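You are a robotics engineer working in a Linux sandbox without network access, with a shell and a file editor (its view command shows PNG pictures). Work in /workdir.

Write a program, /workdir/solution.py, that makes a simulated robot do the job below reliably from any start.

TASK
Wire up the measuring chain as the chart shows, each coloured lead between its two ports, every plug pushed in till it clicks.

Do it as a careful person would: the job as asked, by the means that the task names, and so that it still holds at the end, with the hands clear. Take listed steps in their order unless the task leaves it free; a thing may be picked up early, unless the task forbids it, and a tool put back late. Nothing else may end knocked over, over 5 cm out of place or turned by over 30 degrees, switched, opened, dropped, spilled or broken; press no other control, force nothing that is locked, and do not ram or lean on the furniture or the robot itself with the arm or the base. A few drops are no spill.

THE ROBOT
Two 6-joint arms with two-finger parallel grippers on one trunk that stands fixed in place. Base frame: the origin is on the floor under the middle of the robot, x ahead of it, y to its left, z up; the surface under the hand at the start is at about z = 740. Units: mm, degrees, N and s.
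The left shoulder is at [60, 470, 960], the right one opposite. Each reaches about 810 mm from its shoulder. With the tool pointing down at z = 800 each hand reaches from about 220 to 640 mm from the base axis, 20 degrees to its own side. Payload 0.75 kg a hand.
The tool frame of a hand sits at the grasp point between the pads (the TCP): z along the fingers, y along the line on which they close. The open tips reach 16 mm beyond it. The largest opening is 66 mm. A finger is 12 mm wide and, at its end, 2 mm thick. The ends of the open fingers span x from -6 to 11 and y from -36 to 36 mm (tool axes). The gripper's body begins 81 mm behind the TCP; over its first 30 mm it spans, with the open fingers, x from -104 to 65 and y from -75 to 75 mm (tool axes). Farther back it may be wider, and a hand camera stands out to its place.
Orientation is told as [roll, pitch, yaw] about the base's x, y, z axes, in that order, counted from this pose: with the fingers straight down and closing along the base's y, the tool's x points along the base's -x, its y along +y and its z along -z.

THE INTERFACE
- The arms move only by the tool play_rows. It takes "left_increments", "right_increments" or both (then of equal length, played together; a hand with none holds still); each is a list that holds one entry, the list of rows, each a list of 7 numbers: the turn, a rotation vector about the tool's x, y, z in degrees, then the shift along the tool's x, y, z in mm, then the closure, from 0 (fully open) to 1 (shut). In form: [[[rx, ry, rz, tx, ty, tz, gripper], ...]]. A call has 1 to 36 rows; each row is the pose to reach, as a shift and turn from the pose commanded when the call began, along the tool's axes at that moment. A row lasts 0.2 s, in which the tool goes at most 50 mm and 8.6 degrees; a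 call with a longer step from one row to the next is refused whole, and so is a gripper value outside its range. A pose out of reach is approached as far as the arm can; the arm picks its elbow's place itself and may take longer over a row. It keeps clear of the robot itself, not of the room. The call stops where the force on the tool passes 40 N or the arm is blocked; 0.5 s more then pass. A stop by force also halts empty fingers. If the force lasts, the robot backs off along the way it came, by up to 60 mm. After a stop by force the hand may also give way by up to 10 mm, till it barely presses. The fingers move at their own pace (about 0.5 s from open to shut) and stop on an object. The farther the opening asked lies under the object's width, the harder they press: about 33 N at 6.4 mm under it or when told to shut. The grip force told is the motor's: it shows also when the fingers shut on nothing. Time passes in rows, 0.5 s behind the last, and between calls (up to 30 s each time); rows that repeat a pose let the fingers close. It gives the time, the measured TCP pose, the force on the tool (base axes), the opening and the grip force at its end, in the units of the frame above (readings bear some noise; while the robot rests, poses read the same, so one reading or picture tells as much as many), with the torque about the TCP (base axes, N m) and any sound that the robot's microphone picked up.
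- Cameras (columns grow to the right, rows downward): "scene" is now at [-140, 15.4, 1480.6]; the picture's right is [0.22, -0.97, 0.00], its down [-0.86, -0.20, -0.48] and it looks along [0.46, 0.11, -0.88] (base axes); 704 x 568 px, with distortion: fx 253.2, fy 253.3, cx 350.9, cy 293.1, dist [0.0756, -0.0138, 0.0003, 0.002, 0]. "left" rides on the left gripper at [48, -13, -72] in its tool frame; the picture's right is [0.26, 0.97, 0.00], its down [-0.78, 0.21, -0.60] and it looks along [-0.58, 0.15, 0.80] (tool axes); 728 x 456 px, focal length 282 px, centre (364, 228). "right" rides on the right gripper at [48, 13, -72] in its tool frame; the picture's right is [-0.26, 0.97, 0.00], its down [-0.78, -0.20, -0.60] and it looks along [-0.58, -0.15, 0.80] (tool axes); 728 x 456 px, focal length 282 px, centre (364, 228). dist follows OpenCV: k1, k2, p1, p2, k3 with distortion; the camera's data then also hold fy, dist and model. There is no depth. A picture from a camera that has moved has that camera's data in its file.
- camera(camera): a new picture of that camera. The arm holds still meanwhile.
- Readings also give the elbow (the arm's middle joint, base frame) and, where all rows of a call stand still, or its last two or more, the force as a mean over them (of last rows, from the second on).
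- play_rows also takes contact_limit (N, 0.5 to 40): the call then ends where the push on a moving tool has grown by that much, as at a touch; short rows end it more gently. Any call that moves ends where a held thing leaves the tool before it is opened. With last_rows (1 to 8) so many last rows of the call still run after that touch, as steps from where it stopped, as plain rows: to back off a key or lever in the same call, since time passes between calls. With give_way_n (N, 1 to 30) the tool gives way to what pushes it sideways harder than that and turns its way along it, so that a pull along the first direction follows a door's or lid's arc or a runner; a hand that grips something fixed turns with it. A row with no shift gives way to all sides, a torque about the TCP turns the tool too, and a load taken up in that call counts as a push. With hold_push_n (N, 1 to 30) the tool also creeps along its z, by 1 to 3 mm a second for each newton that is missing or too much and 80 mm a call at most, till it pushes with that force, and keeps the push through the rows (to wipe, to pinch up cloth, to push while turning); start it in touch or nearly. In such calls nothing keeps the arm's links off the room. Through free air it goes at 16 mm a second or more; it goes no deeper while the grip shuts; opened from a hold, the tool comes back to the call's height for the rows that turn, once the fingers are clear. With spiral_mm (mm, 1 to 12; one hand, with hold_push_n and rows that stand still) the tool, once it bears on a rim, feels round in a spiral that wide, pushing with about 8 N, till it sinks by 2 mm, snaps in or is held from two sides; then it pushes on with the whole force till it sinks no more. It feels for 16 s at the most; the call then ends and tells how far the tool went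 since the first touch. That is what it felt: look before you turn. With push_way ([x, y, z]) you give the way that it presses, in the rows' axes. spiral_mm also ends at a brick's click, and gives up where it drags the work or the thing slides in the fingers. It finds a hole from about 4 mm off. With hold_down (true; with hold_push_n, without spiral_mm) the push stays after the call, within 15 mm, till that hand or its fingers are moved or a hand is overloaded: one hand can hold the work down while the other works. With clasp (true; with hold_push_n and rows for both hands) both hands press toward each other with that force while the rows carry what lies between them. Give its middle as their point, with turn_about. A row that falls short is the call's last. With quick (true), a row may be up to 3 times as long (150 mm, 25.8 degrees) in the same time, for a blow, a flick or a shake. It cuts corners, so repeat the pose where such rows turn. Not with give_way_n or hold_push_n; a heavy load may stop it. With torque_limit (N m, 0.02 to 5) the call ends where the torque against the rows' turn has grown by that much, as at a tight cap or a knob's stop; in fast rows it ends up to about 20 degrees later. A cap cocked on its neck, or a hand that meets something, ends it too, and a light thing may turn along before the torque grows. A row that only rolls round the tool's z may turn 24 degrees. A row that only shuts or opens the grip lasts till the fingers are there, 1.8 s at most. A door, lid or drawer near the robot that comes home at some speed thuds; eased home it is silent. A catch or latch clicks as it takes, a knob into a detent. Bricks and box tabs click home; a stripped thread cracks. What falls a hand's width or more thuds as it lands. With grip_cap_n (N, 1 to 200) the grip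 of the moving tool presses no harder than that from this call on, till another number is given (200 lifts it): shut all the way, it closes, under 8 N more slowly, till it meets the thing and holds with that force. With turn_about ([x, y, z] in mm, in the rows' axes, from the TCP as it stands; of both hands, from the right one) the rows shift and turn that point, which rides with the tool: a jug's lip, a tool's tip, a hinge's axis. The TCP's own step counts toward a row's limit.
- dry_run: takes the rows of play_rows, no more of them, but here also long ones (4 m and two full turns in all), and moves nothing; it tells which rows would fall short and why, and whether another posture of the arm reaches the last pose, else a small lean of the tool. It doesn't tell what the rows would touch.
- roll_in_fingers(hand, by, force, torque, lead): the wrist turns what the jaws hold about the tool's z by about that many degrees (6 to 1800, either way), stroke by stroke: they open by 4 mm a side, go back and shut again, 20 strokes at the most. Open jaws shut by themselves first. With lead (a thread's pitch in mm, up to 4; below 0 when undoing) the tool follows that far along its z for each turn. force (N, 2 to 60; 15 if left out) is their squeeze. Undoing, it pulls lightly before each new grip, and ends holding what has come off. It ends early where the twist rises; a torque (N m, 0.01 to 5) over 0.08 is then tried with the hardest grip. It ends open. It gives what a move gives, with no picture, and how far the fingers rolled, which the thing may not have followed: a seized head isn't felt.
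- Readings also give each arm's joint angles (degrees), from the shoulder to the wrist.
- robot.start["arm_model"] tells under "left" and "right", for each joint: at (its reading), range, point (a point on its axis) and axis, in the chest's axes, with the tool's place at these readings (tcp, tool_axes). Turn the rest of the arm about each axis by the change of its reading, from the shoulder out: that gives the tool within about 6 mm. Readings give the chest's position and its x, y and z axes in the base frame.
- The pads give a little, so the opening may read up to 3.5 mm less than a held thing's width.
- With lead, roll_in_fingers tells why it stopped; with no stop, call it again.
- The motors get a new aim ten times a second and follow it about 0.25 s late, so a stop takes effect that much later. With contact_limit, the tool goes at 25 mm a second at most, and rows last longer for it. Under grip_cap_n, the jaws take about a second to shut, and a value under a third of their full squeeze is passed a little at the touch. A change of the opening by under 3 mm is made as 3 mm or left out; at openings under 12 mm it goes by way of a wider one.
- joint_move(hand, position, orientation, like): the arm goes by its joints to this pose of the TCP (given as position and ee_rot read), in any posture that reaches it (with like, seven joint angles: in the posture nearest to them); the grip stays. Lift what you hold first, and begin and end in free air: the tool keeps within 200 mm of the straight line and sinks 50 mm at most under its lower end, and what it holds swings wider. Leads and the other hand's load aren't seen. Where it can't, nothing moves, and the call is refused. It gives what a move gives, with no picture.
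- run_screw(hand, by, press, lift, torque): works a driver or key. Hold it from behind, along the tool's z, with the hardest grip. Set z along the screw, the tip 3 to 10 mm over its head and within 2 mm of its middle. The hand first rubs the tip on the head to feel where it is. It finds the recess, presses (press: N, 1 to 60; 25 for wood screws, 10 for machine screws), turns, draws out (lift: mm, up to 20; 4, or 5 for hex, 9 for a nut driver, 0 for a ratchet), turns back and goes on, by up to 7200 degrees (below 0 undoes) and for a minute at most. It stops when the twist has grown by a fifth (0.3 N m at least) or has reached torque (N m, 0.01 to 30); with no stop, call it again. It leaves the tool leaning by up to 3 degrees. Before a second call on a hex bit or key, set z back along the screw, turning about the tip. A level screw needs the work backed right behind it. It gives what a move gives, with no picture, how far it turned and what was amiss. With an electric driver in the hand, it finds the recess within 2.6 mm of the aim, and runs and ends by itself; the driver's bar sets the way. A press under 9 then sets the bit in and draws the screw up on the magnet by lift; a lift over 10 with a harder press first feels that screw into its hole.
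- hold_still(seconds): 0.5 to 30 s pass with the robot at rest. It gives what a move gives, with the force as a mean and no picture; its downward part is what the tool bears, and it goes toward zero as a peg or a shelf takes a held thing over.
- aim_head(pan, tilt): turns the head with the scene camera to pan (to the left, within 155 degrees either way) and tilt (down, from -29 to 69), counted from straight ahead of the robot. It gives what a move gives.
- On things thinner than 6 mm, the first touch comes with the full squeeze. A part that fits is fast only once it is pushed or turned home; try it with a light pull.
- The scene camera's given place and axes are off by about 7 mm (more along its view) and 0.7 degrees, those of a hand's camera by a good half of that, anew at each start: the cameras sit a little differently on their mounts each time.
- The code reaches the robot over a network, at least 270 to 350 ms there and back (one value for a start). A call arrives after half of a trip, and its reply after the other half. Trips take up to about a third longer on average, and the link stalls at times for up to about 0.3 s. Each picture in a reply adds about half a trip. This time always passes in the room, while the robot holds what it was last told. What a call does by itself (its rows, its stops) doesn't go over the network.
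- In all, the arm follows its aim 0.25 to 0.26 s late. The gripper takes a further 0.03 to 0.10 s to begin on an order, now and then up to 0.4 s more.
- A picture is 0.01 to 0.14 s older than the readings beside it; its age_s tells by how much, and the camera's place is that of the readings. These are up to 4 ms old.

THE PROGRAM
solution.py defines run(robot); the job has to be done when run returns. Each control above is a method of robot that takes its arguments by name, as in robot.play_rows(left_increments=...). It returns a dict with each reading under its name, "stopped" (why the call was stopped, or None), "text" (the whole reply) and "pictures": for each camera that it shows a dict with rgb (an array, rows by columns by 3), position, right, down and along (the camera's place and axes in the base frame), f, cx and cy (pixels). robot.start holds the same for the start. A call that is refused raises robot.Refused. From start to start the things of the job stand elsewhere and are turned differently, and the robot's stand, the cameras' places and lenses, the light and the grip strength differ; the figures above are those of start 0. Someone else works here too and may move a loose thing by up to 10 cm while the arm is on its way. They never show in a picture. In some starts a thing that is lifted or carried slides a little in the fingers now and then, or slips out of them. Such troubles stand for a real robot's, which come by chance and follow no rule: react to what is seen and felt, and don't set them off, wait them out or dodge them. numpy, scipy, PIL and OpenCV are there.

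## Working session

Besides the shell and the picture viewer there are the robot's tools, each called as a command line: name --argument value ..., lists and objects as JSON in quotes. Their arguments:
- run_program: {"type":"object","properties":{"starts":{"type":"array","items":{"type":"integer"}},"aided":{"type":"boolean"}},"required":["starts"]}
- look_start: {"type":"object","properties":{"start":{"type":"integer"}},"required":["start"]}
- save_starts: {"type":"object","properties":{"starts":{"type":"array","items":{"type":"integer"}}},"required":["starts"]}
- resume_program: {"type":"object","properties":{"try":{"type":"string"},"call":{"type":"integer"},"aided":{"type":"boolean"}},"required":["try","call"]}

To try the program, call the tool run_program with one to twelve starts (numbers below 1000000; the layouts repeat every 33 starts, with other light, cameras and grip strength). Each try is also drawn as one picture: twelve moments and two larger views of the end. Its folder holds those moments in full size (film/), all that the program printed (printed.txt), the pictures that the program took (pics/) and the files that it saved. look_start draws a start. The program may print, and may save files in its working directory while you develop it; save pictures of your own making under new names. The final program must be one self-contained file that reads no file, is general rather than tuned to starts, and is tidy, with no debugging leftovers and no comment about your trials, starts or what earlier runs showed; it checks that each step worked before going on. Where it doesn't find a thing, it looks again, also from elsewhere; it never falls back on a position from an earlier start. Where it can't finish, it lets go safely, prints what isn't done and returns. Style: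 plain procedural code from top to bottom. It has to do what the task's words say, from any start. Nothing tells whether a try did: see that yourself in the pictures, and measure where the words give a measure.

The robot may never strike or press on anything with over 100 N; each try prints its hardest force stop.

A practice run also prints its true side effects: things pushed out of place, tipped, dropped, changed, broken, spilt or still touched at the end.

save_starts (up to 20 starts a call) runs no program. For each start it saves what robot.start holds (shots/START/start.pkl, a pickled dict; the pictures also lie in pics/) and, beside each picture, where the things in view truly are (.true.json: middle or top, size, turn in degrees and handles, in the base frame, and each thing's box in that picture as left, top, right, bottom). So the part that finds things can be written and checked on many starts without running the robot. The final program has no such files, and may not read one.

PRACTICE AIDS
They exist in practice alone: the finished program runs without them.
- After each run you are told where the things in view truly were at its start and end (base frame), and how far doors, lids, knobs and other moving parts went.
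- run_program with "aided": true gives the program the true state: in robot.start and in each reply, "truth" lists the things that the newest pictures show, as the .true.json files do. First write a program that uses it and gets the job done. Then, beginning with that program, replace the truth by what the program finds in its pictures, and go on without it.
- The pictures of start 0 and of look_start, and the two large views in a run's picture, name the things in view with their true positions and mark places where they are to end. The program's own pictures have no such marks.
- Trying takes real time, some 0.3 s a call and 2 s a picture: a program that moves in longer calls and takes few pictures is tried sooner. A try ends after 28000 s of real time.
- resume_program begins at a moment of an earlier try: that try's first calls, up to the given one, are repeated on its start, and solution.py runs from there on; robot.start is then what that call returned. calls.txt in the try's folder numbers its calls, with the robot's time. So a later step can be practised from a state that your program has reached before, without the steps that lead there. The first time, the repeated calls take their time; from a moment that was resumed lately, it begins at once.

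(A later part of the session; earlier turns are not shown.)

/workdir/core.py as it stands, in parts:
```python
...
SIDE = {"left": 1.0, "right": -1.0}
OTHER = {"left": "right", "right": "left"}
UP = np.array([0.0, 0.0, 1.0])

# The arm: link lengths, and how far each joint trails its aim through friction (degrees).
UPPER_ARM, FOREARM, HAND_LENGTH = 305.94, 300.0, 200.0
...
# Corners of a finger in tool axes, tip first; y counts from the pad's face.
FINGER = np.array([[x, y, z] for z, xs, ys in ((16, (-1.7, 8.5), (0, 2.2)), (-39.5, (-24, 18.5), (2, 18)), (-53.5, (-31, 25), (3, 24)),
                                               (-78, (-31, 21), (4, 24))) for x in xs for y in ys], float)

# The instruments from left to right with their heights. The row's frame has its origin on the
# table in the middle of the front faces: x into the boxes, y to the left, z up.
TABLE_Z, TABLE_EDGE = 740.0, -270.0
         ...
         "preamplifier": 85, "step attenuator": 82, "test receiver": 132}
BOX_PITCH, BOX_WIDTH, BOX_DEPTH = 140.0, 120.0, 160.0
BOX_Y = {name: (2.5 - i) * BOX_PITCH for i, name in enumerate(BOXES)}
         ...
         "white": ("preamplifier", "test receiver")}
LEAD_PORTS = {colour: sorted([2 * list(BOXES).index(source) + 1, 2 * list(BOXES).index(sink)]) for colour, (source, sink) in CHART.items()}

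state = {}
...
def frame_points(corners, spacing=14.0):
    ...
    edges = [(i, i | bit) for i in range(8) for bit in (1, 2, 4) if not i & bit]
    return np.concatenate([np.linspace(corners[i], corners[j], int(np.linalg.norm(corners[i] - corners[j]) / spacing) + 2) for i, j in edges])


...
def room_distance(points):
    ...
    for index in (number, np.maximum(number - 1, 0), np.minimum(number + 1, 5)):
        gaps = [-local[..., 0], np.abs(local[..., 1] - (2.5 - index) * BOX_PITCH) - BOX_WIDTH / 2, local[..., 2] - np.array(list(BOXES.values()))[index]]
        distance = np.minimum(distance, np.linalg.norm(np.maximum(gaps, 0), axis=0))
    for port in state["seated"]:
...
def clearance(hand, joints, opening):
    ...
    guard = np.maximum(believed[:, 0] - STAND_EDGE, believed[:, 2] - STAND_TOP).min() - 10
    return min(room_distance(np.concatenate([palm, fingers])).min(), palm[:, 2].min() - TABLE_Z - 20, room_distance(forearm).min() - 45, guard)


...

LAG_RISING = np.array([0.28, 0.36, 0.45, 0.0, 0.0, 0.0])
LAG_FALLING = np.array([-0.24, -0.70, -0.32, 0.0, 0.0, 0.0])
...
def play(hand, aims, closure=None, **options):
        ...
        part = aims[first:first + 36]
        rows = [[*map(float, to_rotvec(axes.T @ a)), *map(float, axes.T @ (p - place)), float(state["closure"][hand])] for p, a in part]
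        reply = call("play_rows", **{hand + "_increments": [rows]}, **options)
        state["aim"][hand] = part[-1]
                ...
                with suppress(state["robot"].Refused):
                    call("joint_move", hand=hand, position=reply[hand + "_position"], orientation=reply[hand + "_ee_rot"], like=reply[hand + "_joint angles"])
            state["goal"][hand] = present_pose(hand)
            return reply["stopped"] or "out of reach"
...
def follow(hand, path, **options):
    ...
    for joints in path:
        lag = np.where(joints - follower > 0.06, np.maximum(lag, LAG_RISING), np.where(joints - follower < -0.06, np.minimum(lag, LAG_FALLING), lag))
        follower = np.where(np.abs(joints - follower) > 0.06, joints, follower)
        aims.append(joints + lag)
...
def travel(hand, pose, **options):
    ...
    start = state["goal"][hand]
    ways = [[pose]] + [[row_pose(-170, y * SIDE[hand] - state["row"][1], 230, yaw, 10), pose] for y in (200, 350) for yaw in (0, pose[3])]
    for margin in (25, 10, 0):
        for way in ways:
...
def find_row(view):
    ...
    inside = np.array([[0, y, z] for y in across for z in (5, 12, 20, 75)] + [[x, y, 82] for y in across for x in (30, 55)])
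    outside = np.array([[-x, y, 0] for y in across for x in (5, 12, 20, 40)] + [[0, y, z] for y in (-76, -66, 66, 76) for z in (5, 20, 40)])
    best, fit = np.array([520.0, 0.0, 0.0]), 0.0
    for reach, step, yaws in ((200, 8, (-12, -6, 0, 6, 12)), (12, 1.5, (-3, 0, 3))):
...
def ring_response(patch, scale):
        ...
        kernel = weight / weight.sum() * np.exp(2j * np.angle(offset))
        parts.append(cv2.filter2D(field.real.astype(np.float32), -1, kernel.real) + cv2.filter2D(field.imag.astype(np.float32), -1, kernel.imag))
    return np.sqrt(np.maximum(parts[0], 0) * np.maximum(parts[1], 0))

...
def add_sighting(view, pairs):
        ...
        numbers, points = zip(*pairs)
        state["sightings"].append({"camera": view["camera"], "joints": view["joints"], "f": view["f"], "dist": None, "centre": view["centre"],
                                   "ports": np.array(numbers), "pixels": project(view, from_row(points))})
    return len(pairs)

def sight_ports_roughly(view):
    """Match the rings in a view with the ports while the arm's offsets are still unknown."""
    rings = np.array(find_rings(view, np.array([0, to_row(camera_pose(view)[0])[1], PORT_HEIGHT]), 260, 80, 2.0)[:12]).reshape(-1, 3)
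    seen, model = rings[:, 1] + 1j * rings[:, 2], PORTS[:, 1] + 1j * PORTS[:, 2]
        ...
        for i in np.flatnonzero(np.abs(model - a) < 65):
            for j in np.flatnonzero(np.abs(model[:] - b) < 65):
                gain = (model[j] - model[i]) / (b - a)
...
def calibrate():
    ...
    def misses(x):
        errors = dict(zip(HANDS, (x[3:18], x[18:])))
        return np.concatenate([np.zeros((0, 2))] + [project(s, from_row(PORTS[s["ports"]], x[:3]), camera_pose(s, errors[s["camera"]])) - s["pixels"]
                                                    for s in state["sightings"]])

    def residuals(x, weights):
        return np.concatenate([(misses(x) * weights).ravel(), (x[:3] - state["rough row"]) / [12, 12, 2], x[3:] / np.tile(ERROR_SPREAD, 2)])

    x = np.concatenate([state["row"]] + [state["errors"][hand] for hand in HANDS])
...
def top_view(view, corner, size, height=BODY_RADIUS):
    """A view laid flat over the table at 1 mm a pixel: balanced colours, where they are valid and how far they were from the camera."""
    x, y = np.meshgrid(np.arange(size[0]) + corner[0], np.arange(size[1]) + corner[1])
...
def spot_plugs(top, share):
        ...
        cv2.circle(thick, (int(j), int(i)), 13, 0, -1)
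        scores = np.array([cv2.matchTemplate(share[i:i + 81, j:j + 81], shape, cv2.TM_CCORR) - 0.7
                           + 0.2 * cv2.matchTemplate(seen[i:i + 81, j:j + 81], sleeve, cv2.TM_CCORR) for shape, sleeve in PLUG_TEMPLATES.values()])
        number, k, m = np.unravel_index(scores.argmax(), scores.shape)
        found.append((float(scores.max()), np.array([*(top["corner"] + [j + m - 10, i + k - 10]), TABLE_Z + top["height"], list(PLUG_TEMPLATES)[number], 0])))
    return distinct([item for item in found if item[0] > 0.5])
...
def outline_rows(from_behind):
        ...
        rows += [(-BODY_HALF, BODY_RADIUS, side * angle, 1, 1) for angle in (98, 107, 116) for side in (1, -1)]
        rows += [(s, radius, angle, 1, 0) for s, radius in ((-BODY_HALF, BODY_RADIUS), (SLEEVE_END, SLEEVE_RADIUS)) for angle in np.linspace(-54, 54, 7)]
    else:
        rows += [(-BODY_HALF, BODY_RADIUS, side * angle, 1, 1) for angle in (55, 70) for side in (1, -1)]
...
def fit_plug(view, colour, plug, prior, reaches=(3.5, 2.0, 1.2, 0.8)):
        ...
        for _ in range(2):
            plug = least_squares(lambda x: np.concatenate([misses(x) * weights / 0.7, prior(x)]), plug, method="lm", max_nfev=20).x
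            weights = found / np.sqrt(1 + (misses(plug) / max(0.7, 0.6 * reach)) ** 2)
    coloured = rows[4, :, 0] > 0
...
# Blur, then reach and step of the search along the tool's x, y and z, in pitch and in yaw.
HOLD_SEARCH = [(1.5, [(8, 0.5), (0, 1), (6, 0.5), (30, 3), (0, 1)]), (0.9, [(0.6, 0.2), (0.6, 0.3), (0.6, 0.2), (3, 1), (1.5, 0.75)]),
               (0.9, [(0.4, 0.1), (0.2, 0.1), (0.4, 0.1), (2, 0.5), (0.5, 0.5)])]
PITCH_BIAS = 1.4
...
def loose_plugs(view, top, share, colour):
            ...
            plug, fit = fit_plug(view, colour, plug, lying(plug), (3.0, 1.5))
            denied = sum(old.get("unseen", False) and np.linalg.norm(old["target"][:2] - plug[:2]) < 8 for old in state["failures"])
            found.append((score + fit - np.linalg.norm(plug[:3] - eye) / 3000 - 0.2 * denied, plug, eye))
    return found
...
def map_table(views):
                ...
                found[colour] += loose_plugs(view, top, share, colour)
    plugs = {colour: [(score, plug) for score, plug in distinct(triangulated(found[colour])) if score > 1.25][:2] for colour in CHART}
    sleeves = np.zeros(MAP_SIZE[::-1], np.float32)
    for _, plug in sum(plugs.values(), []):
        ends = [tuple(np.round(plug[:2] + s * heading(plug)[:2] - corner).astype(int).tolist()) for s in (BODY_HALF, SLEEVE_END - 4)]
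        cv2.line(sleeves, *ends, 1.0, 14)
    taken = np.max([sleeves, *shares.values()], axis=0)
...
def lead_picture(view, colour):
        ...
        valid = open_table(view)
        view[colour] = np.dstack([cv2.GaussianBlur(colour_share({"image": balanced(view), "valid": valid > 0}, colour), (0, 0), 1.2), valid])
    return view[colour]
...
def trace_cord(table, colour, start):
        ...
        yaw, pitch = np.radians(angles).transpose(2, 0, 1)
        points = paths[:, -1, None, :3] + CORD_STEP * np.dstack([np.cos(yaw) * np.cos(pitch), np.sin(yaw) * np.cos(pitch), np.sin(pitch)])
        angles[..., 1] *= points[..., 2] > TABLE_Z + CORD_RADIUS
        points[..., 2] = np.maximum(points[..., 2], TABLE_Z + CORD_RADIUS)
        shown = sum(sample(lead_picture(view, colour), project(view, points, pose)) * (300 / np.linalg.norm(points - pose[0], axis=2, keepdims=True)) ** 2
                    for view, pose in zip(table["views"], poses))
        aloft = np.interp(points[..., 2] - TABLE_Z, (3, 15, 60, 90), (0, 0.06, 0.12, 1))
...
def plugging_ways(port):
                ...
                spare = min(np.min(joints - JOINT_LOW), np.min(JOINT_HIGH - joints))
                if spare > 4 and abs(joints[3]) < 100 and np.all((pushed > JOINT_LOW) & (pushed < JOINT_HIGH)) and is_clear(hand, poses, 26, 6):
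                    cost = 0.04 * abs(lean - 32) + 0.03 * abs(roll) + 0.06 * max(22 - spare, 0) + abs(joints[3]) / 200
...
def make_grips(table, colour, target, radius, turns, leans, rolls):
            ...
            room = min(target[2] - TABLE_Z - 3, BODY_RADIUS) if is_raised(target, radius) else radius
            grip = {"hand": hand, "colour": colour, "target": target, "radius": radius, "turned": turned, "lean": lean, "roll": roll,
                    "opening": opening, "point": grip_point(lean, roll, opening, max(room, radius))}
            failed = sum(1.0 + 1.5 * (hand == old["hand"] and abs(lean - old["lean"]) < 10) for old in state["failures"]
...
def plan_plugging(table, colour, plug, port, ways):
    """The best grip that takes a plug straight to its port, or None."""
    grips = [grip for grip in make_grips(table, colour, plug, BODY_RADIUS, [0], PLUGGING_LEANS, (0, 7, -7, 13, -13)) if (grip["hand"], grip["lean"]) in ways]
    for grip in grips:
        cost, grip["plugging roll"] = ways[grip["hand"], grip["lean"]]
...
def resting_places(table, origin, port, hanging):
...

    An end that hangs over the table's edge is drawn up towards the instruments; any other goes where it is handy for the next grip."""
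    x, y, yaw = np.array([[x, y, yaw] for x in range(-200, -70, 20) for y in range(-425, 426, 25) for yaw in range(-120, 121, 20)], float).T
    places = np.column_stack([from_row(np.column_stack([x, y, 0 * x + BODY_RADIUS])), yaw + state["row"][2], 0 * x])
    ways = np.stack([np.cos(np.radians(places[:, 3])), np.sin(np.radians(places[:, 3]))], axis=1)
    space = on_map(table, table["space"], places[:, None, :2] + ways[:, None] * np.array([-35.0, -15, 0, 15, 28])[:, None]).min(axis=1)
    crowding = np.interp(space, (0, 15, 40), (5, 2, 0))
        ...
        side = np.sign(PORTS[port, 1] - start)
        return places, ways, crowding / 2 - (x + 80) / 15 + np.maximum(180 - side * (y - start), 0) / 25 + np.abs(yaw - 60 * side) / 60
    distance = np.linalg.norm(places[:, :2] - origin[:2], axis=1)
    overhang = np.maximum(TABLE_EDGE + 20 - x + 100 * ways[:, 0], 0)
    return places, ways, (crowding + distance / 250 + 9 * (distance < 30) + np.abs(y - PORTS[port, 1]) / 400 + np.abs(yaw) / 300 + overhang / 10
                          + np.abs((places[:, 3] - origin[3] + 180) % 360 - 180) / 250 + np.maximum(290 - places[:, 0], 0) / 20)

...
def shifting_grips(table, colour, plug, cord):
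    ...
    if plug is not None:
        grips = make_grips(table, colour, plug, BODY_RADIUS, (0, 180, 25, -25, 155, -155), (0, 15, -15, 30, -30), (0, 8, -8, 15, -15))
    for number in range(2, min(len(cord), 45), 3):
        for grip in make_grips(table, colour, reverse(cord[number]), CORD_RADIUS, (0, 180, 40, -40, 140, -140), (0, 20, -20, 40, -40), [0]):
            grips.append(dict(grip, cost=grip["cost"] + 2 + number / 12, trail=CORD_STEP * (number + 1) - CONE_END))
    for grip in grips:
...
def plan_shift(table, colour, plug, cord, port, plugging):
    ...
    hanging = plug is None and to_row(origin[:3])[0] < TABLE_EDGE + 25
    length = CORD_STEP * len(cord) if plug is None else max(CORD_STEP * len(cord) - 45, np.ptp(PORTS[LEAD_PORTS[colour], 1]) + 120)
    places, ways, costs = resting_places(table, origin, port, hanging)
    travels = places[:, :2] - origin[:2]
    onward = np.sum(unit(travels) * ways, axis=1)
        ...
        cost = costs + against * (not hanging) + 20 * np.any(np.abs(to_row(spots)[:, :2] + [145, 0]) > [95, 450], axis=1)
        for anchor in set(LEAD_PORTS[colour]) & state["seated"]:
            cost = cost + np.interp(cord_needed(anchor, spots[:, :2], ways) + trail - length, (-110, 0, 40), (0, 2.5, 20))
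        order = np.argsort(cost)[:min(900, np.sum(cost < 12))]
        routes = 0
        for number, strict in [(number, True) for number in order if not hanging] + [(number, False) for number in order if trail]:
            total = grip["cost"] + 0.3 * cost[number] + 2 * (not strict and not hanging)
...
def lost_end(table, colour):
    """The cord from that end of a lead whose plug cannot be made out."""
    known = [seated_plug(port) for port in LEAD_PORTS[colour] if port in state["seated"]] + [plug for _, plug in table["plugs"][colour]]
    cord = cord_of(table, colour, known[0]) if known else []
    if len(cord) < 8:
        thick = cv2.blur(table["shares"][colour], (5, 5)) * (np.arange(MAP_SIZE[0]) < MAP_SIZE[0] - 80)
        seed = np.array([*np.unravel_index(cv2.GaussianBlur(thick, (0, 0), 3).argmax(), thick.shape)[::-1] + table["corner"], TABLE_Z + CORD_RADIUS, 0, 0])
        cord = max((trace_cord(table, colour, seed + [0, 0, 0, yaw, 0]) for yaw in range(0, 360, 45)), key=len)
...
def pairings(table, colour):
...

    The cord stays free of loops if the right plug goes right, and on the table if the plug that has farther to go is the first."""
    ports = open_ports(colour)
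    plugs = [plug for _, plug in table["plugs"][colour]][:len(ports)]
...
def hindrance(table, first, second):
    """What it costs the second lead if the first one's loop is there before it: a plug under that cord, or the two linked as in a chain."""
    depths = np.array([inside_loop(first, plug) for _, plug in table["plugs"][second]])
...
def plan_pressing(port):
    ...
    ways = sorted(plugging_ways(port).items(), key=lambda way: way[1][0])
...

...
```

```bash
cd /workdir && cp core.py /tmp/core_before.py && cat > /tmp/wrap.py <<'EOF'
import sys; sys.path.insert(0,'/workdir')
from ed import edit
edit('10',
('OTHER = {"left": "right", "right": "left"}\nUP = np.array([0.0, 0.0, 1.0])\n',''),
('# The arm: link lengths, and how far each joint trails its aim through friction (degrees).','# The lengths of the arm\'s links, and the gripper\'s largest opening.'),
('BOX_PITCH, BOX_WIDTH, BOX_DEPTH = 140.0, 120.0, 160.0','BOX_PITCH, BOX_WIDTH = 140.0, 120.0'),
(('FINGER = np.array(','\n# The instruments'),'''FINGER = np.array([[x, y, z] for z, xs, ys in ((16, (-1.7, 8.5), (0, 2.2)), (-39.5, (-24, 18.5), (2, 18)),
                                               (-53.5, (-31, 25), (3, 24)), (-78, (-31, 21), (4, 24)))
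                   for x in xs for y in ys], float)
'''),
('2 * list(BOXES).index(sink)]) for colour','2 * list(BOXES).index(sink)])\n              for colour'),
)
edit('15',
('/ spacing) + 2) for i, j in edges])','/ spacing) + 2)\n                           for i, j in edges])'),
('- BOX_WIDTH / 2, local[..., 2]','- BOX_WIDTH / 2,\n                local[..., 2]'),
('TABLE_Z - 20, room_distance(forearm)','TABLE_Z - 20,\n               room_distance(forearm)'),
)
edit('20',
('float(state["closure"][hand])] for p, a in part]','float(state["closure"][hand])]\n                for p, a in part]'),
('reply[hand + "_ee_rot"], like=','reply[hand + "_ee_rot"],\n                         like='),
('np.maximum(lag, LAG_RISING), np.where','np.maximum(lag, LAG_RISING),\n                       np.where'),
('230, yaw, 10), pose] for y','230, yaw, 10), pose]\n                       for y'),
('LAG_RISING = np.array(','# How far each joint trails its aim through friction, and the range that is used (degrees).\nLAG_RISING = np.array('),
)
edit('30',
('for x in (5, 12, 20, 40)] + [[0','for x in (5, 12, 20, 40)]\n                       + [[0'),
('-1, kernel.real) + cv2','-1, kernel.real)\n                     + cv2'),
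('"dist": None, "centre": view["centre"],\n                                   "ports": np.array(numbers), "pixels"','"dist": None,\n                                   "centre": view["centre"], "ports": np.array(numbers),\n                                   "pixels"'),
('    rings = np.array(find_rings(view, np.array([0, to_row(camera_pose(view)[0])[1], PORT_HEIGHT]), 260, 80, 2.0)[:12]).reshape(-1, 3)',
 '    ahead = np.array([0, to_row(camera_pose(view)[0])[1], PORT_HEIGHT])\n    rings = np.array(find_rings(view, ahead, 260, 80, 2.0)[:12]).reshape(-1, 3)'),
('np.abs(model[:] - b)','np.abs(model - b)'),
(('        return np.concatenate([np.zeros((0, 2))] + [project','\n    def residuals'),'''        parts = [project(s, from_row(PORTS[s["ports"]], x[:3]), camera_pose(s, errors[s["camera"]])) - s["pixels"]
                 for s in state["sightings"]]
        return np.concatenate([np.zeros((0, 2))] + parts)
'''),
('/ [12, 12, 2], x[3:]','/ [12, 12, 2],\n                               x[3:]'),
)
edit('40',
('balanced colours, where they are valid and how far they were from the camera.','balanced colours, where they are valid, and their distance.'),
('cv2.TM_CCORR) for shape, sleeve','cv2.TM_CCORR)\n                           for shape, sleeve'),
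('        found.append((float(scores.max()), np.array([*(top["corner"] + [j + m - 10, i + k - 10]), TABLE_Z + top["height"], list(PLUG_TEMPLATES)[number], 0])))',
 '        x, y = top["corner"] + [j + m - 10, i + k - 10]\n        found.append((float(scores.max()), np.array([x, y, TABLE_Z + top["height"], list(PLUG_TEMPLATES)[number], 0])))'),
('(SLEEVE_END, SLEEVE_RADIUS)) for angle','(SLEEVE_END, SLEEVE_RADIUS))\n                 for angle'),
('prior(x)]), plug, method="lm"','prior(x)]), plug,\n                                 method="lm"'),
('(30, 3), (0, 1)]), (0.9,','(30, 3), (0, 1)]),\n               (0.9,'),
)
edit('45',
('plug[:2]) < 8 for old','plug[:2]) < 8\n                         for old'),
('if score > 1.25][:2] for colour','if score > 1.25][:2]\n             for colour'),
('.tolist()) for s in','.tolist())\n                for s in'),
('        view[colour] = np.dstack([cv2.GaussianBlur(colour_share({"image": balanced(view), "valid": valid > 0}, colour), (0, 0), 1.2), valid])',
 '        share = colour_share({"image": balanced(view), "valid": valid > 0}, colour)\n        view[colour] = np.dstack([cv2.GaussianBlur(share, (0, 0), 1.2), valid])'),
('        points = paths[:, -1, None, :3] + CORD_STEP * np.dstack([np.cos(yaw) * np.cos(pitch), np.sin(yaw) * np.cos(pitch), np.sin(pitch)])',
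 '        ways = np.dstack([np.cos(yaw) * np.cos(pitch), np.sin(yaw) * np.cos(pitch), np.sin(pitch)])\n        points = paths[:, -1, None, :3] + CORD_STEP * ways'),
('points, pose)) * (300','points, pose))\n                    * (300'),
)
edit('50',
('                if spare > 4 and abs(joints[3]) < 100 and np.all((pushed > JOINT_LOW) & (pushed < JOINT_HIGH)) and is_clear',
 '                can_push = np.all((pushed > JOINT_LOW) & (pushed < JOINT_HIGH))\n                if spare > 4 and abs(joints[3]) < 100 and can_push and is_clear'),
('"lean": lean, "roll": roll,\n                    "opening": opening,','"lean": lean,\n                    "roll": roll, "opening": opening,'),
('-13)) if (grip["hand"]','-13))\n             if (grip["hand"]'),
('towards the instruments; any other goes where it is handy for the next grip."""','towards the instruments;\n    any other goes where it is handy for the next grip."""'),
('range(-425, 426, 25) for yaw','range(-425, 426, 25)\n                          for yaw'),
('    space = on_map(table, table["space"], places[:, None, :2] + ways[:, None] * np.array([-35.0, -15, 0, 15, 28])[:, None]).min(axis=1)',
 '    lengthwise = places[:, None, :2] + ways[:, None] * np.array([-35.0, -15, 0, 15, 28])[:, None]\n    space = on_map(table, table["space"], lengthwise).min(axis=1)'),
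('side * (y - start), 0) / 25 + np.abs(yaw - 60 * side) / 60','side * (y - start), 0) / 25\n                              + np.abs(yaw - 60 * side) / 60)'),
('return places, ways, crowding / 2','return places, ways, (crowding / 2'),
(' + np.abs(yaw) / 300 + overhang / 10\n                          + np.abs((places[:, 3] - origin[3] + 180) % 360 - 180) / 250 + np.maximum',
 '\n                          + np.abs(yaw) / 300 + overhang / 10 + np.abs((places[:, 3] - origin[3] + 180) % 360 - 180) / 250\n                          + np.maximum'),
('155, -155), (0, 15, -15, 30, -30), (0, 8','155, -155),\n                           (0, 15, -15, 30, -30), (0, 8'),
('140, -140), (0, 20','140, -140),\n                               (0, 20'),
('    length = CORD_STEP * len(cord) if plug is None else max(CORD_STEP * len(cord) - 45, np.ptp(PORTS[LEAD_PORTS[colour], 1]) + 120)',
 '    length = CORD_STEP * len(cord)\n    if plug is not None:\n        length = max(length - 45, np.ptp(PORTS[LEAD_PORTS[colour], 1]) + 120)'),
('        for number, strict in [(number, True) for number in order if not hanging] + [(number, False) for number in order if trail]:',
 '        choices = [(number, True) for number in order if not hanging] + [(number, False) for number in order if trail]\n        for number, strict in choices:'),
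('if port in state["seated"]] + [plug for _, plug in table["plugs"][colour]]','if port in state["seated"]]\n    known += [plug for _, plug in table["plugs"][colour]]'),
('        seed = np.array([*np.unravel_index(cv2.GaussianBlur(thick, (0, 0), 3).argmax(), thick.shape)[::-1] + table["corner"], TABLE_Z + CORD_RADIUS, 0, 0])',
 '        thickest = np.unravel_index(cv2.GaussianBlur(thick, (0, 0), 3).argmax(), thick.shape)[::-1]\n        seed = np.array([*(thickest + table["corner"]), TABLE_Z + CORD_RADIUS, 0, 0])'),
('goes right, and on the table if the plug that has farther to go is the first."""','goes right,\n    and on the table if the plug that has farther to go is the first."""'),
("""What it costs the second lead if the first one's loop is there before it: a plug under that cord, or the two linked as in a chain.""","""What the first lead's loop costs the second lead: a plug under that cord, or the two linked as in a chain."""),
(('    grips = [{"hand": hand, "colour": colour, "target": seated_plug','    grips = [grip for grip in grips if can_take'),'''    grips = [{"hand": hand, "colour": colour, "target": seated_plug(port) - [2, 0, 1, 0, 0], "radius": BODY_RADIUS, "turned": 0,
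              "lean": lean, "roll": roll, "opening": 34.0, "point": grip_point(lean, 0, 0, BODY_RADIUS), "port": port,
              "plugging roll": roll} for (hand, lean), (_, roll) in ways]
'''),
("""The next thing to do: a lead that is begun is finished first, and the others go in the order that keeps them out of each other's way.""","""The next thing to do: finish a lead that is begun, else begin the one that hinders the others least."""),
)
edit('60',
('    if not close_on(hand, raised(pose, 40), raised(pose, 17), pose, grip["point"], min(grip["opening"] / 2 - grip["radius"] - 1.2, 2.2)):',
 '    tolerance = min(grip["opening"] / 2 - grip["radius"] - 1.2, 2.2)\n    if not close_on(hand, raised(pose, 40), raised(pose, 17), pose, grip["point"], tolerance):'),
('pose[4], 0) for x in','pose[4], 0)\n            for x in'),
('Twist the plug to and fro while pushing it in, harder by stages, and once more after its click; tells whether it clicked.','Twist the plug to and fro while pushing it in, harder by stages and once more after its click; tells if it clicked.'),
('for twist in range(-7, 8) if is_clear','for twist in range(-7, 8)\n            if is_clear'),
('looking_poses(hand, port, held, roll)[1], step=10','looking_poses(hand, port, held, roll)[1],\n             step=10'),
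)
edit('70',
('& state["seated"] if seen_in_port','& state["seated"]\n                if seen_in_port'),
)
EOF
python3 /tmp/wrap.py && cat > build.sh <<'EOF'
python3 - <<'PY'
import glob
open('core.py','w').write('\n\n\n'.join(open(f).read().strip('\n') for f in sorted(glob.glob('src/[0-9]*.py')))+'\n')
PY
EOF
sh build.sh && python3 lint.py core.py && python3 - <<'EOF'
import ast,difflib
a=ast.unparse(ast.parse(open('/tmp/core_before.py').read())).splitlines();b=ast.unparse(ast.parse(open('/workdir/core.py').read())).splitlines()
for l in difflib.unified_diff(a,b,lineterm='',n=0):
    if not l.startswith('@@'):print(l[:220])
EOF
awk 'length>130{print FNR": "$0}' core.py; python3 -m pycodestyle --version; python3 -m pyflakes --version
```

```text
unused run
undefined set()
state keys {'errors': 6, 'meant': 4, 'mount': 2, 'doubtful': 10, 'row': 13, 'closure': 3, 'grey': 2, 'presses': 6, 'clicks': 5, 'reply': 5, 'aim': 7, 'seated': 12, 'clicked': 5, 'rough row': 2, 'robot': 2, 'failures': 4, 'sightings': 4, 'goal': 13, 'tugged': 4}
1664 lines; over 120/140/150: [47, 0, 0] 130
blank runs []
--- 
+++ 
-OTHER = {'left': 'right', 'right': 'left'}
-UP = np.array([0.0, 0.0, 1.0])
-BOX_PITCH, BOX_WIDTH, BOX_DEPTH = (140.0, 120.0, 160.0)
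+BOX_PITCH, BOX_WIDTH = (140.0, 120.0)
-    rings = np.array(find_rings(view, np.array([0, to_row(camera_pose(view)[0])[1], PORT_HEIGHT]), 260, 80, 2.0)[:12]).reshape(-1, 3)
+    ahead = np.array([0, to_row(camera_pose(view)[0])[1], PORT_HEIGHT])
+    rings = np.array(find_rings(view, ahead, 260, 80, 2.0)[:12]).reshape(-1, 3)
-            for j in np.flatnonzero(np.abs(model[:] - b) < 65):
+            for j in np.flatnonzero(np.abs(model - b) < 65):
-        return np.concatenate([np.zeros((0, 2))] + [project(s, from_row(PORTS[s['ports']], x[:3]), camera_pose(s, errors[s['camera']])) - s['pixels'] for s in state['sightings']])
+        parts = [project(s, from_row(PORTS[s['ports']], x[:3]), camera_pose(s, errors[s['camera']])) - s['pixels'] for s in state['sightings']]
+        return np.concatenate([np.zeros((0, 2))] + parts)
-    """A view laid flat over the table at 1 mm a pixel: balanced colours, where they are valid and how far they were from the camera."""
+    """A view laid flat over the table at 1 mm a pixel: balanced colours, where they are valid, and their distance."""
-        found.append((float(scores.max()), np.array([*top['corner'] + [j + m - 10, i + k - 10], TABLE_Z + top['height'], list(PLUG_TEMPLATES)[number], 0])))
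+        x, y = top['corner'] + [j + m - 10, i + k - 10]
+        found.append((float(scores.max()), np.array([x, y, TABLE_Z + top['height'], list(PLUG_TEMPLATES)[number], 0])))
-        view[colour] = np.dstack([cv2.GaussianBlur(colour_share({'image': balanced(view), 'valid': valid > 0}, colour), (0, 0), 1.2), valid])
+        share = colour_share({'image': balanced(view), 'valid': valid > 0}, colour)
+        view[colour] = np.dstack([cv2.GaussianBlur(share, (0, 0), 1.2), valid])
-        points = paths[:, -1, None, :3] + CORD_STEP * np.dstack([np.cos(yaw) * np.cos(pitch), np.sin(yaw) * np.cos(pitch), np.sin(pitch)])
+        ways = np.dstack([np.cos(yaw) * np.cos(pitch), np.sin(yaw) * np.cos(pitch), np.sin(pitch)])
+        points = paths[:, -1, None, :3] + CORD_STEP * ways
-                if spare > 4 and abs(joints[3]) < 100 and np.all((pushed > JOINT_LOW) & (pushed < JOINT_HIGH)) and is_clear(hand, poses, 26, 6):
+                can_push = np.all((pushed > JOINT_LOW) & (pushed < JOINT_HIGH))
+                if spare > 4 and abs(joints[3]) < 100 and can_push and is_clear(hand, poses, 26, 6):
-    An end that hangs over the table's edge is drawn up towards the instruments; any other goes where it is handy for the next grip."""
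+    An end that hangs over the table's edge is drawn up towards the instruments;
+    any other goes where it is handy for the next grip."""
-    space = on_map(table, table['space'], places[:, None, :2] + ways[:, None] * np.array([-35.0, -15, 0, 15, 28])[:, None]).min(axis=1)
+    lengthwise = places[:, None, :2] + ways[:, None] * np.array([-35.0, -15, 0, 15, 28])[:, None]
+    space = on_map(table, table['space'], lengthwise).min(axis=1)
-    length = CORD_STEP * len(cord) if plug is None else max(CORD_STEP * len(cord) - 45, np.ptp(PORTS[LEAD_PORTS[colour], 1]) + 120)
+    length = CORD_STEP * len(cord)
+    if plug is not None:
+        length = max(length - 45, np.ptp(PORTS[LEAD_PORTS[colour], 1]) + 120)
-        for number, strict in [(number, True) for number in order if not hanging] + [(number, False) for number in order if trail]:
+        choices = [(number, True) for number in order if not hanging] + [(number, False) for number in order if trail]
+        for number, strict in choices:
-    known = [seated_plug(port) for port in LEAD_PORTS[colour] if port in state['seated']] + [plug for _, plug in table['plugs'][colour]]
+    known = [seated_plug(port) for port in LEAD_PORTS[colour] if port in state['seated']]
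+    known += [plug for _, plug in table['plugs'][colour]]
-        seed = np.array([*np.unravel_index(cv2.GaussianBlur(thick, (0, 0), 3).argmax(), thick.shape)[::-1] + table['corner'], TABLE_Z + CORD_RADIUS, 0, 0])
+        thickest = np.unravel_index(cv2.GaussianBlur(thick, (0, 0), 3).argmax(), thick.shape)[::-1]
+        seed = np.array([*thickest + table['corner'], TABLE_Z + CORD_RADIUS, 0, 0])
-    The cord stays free of loops if the right plug goes right, and on the table if the plug that has farther to go is the first."""
+    The cord stays free of loops if the right plug goes right,
+    and on the table if the plug that has farther to go is the first."""
-    """What it costs the second lead if the first one's loop is there before it: a plug under that cord, or the two linked as in a chain."""
+    """What the first lead's loop costs the second lead: a plug under that cord, or the two linked as in a chain."""
-    """The next thing to do: a lead that is begun is finished first, and the others go in the order that keeps them out of each other's way."""
+    """The next thing to do: finish a lead that is begun, else begin the one that hinders the others least."""
-    if not close_on(hand, raised(pose, 40), raised(pose, 17), pose, grip['point'], min(grip['opening'] / 2 - grip['radius'] - 1.2, 2.2)):
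+    tolerance = min(grip['opening'] / 2 - grip['radius'] - 1.2, 2.2)
+    if not close_on(hand, raised(pose, 40), raised(pose, 17), pose, grip['point'], tolerance):
-    """Twist the plug to and fro while pushing it in, harder by stages, and once more after its click; tells whether it clicked."""
+    """Twist the plug to and fro while pushing it in, harder by stages and once more after its click; tells if it clicked."""
python3.13: No module named pycodestyle
python3.13: No module named pyflakes
```

```bash
cd /workdir && timeout 900 python3 mock.py 2>&1 | tail -30; cp core.py solution.py; python3 -c "import ast;ast.parse(open('solution.py').read())"; grep -n "open(\|truth\|pickle\|import " solution.py
```

```text
('yellow', 2, 'right', 'r7', '[-196 -181  108]', 'turn', 0, 'lean', 15, 'roll', 0, None, 'op 26 cost 2.7', (None, '[-80   0  40]'))
41.00000000000001
('blue', 9, 'right', 'r7', '[-205   69   92]', 'turn', 0, 'lean', 32, 'roll', 7, -12, 'op 22 cost 1.5', False)
153.19999999999996
('blue', 9, 'right', 'r7', '[-205   69   92]', 'turn', 0, 'lean', 15, 'roll', 8, None, 'op 22 cost 3.6', (None, '[-80   0   0]'))
193.7999999999999
('blue', 9, 'right', 'r3', '[-204   32  452]', 'turn', 40, 'lean', 20, 'roll', 0, None, 'op 31 cost 6.1', (36.9, '[-80   0   0]'))
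238.39999999999984
('blue', 9, 'right', 'r3', '[-204   32  452]', 'turn', 40, 'lean', 20, 'roll', 0, None, 'op 31 cost 6.1', (36.9, '[-80   0   0]'))
278.5999999999999
1 ('left', 32, 24)
2 ('left', 32, 12)
3 ('left', 32, 12)
4 ('left', 32, 0)
5 ('left', 32, 0)
6 ('right', 32, 0)
7 ('right', 32, 0)
8 ('right', 32, -12)
9 ('right', 32, -12)
10 ('right', 32, -24)
Not done: the red lead is not clicked into the mains network's output.
Not done: the red lead is not clicked into the pulse limiter's input.
Not done: the yellow lead is not clicked into the pulse limiter's output.
Not done: the green lead is not clicked into the high pass filter's output.
Not done: the blue lead is not clicked into the preamplifier's input.
Not done: the blue lead is not clicked into the step attenuator's output.
Not done: the white lead is not clicked into the test receiver's input.
2:from contextlib import suppress
3:from itertools import combinations, permutations
5:import cv2
6:import numpy as np
7:from scipy.optimize import least_squares
8:from scipy.spatial.transform import Rotation
```

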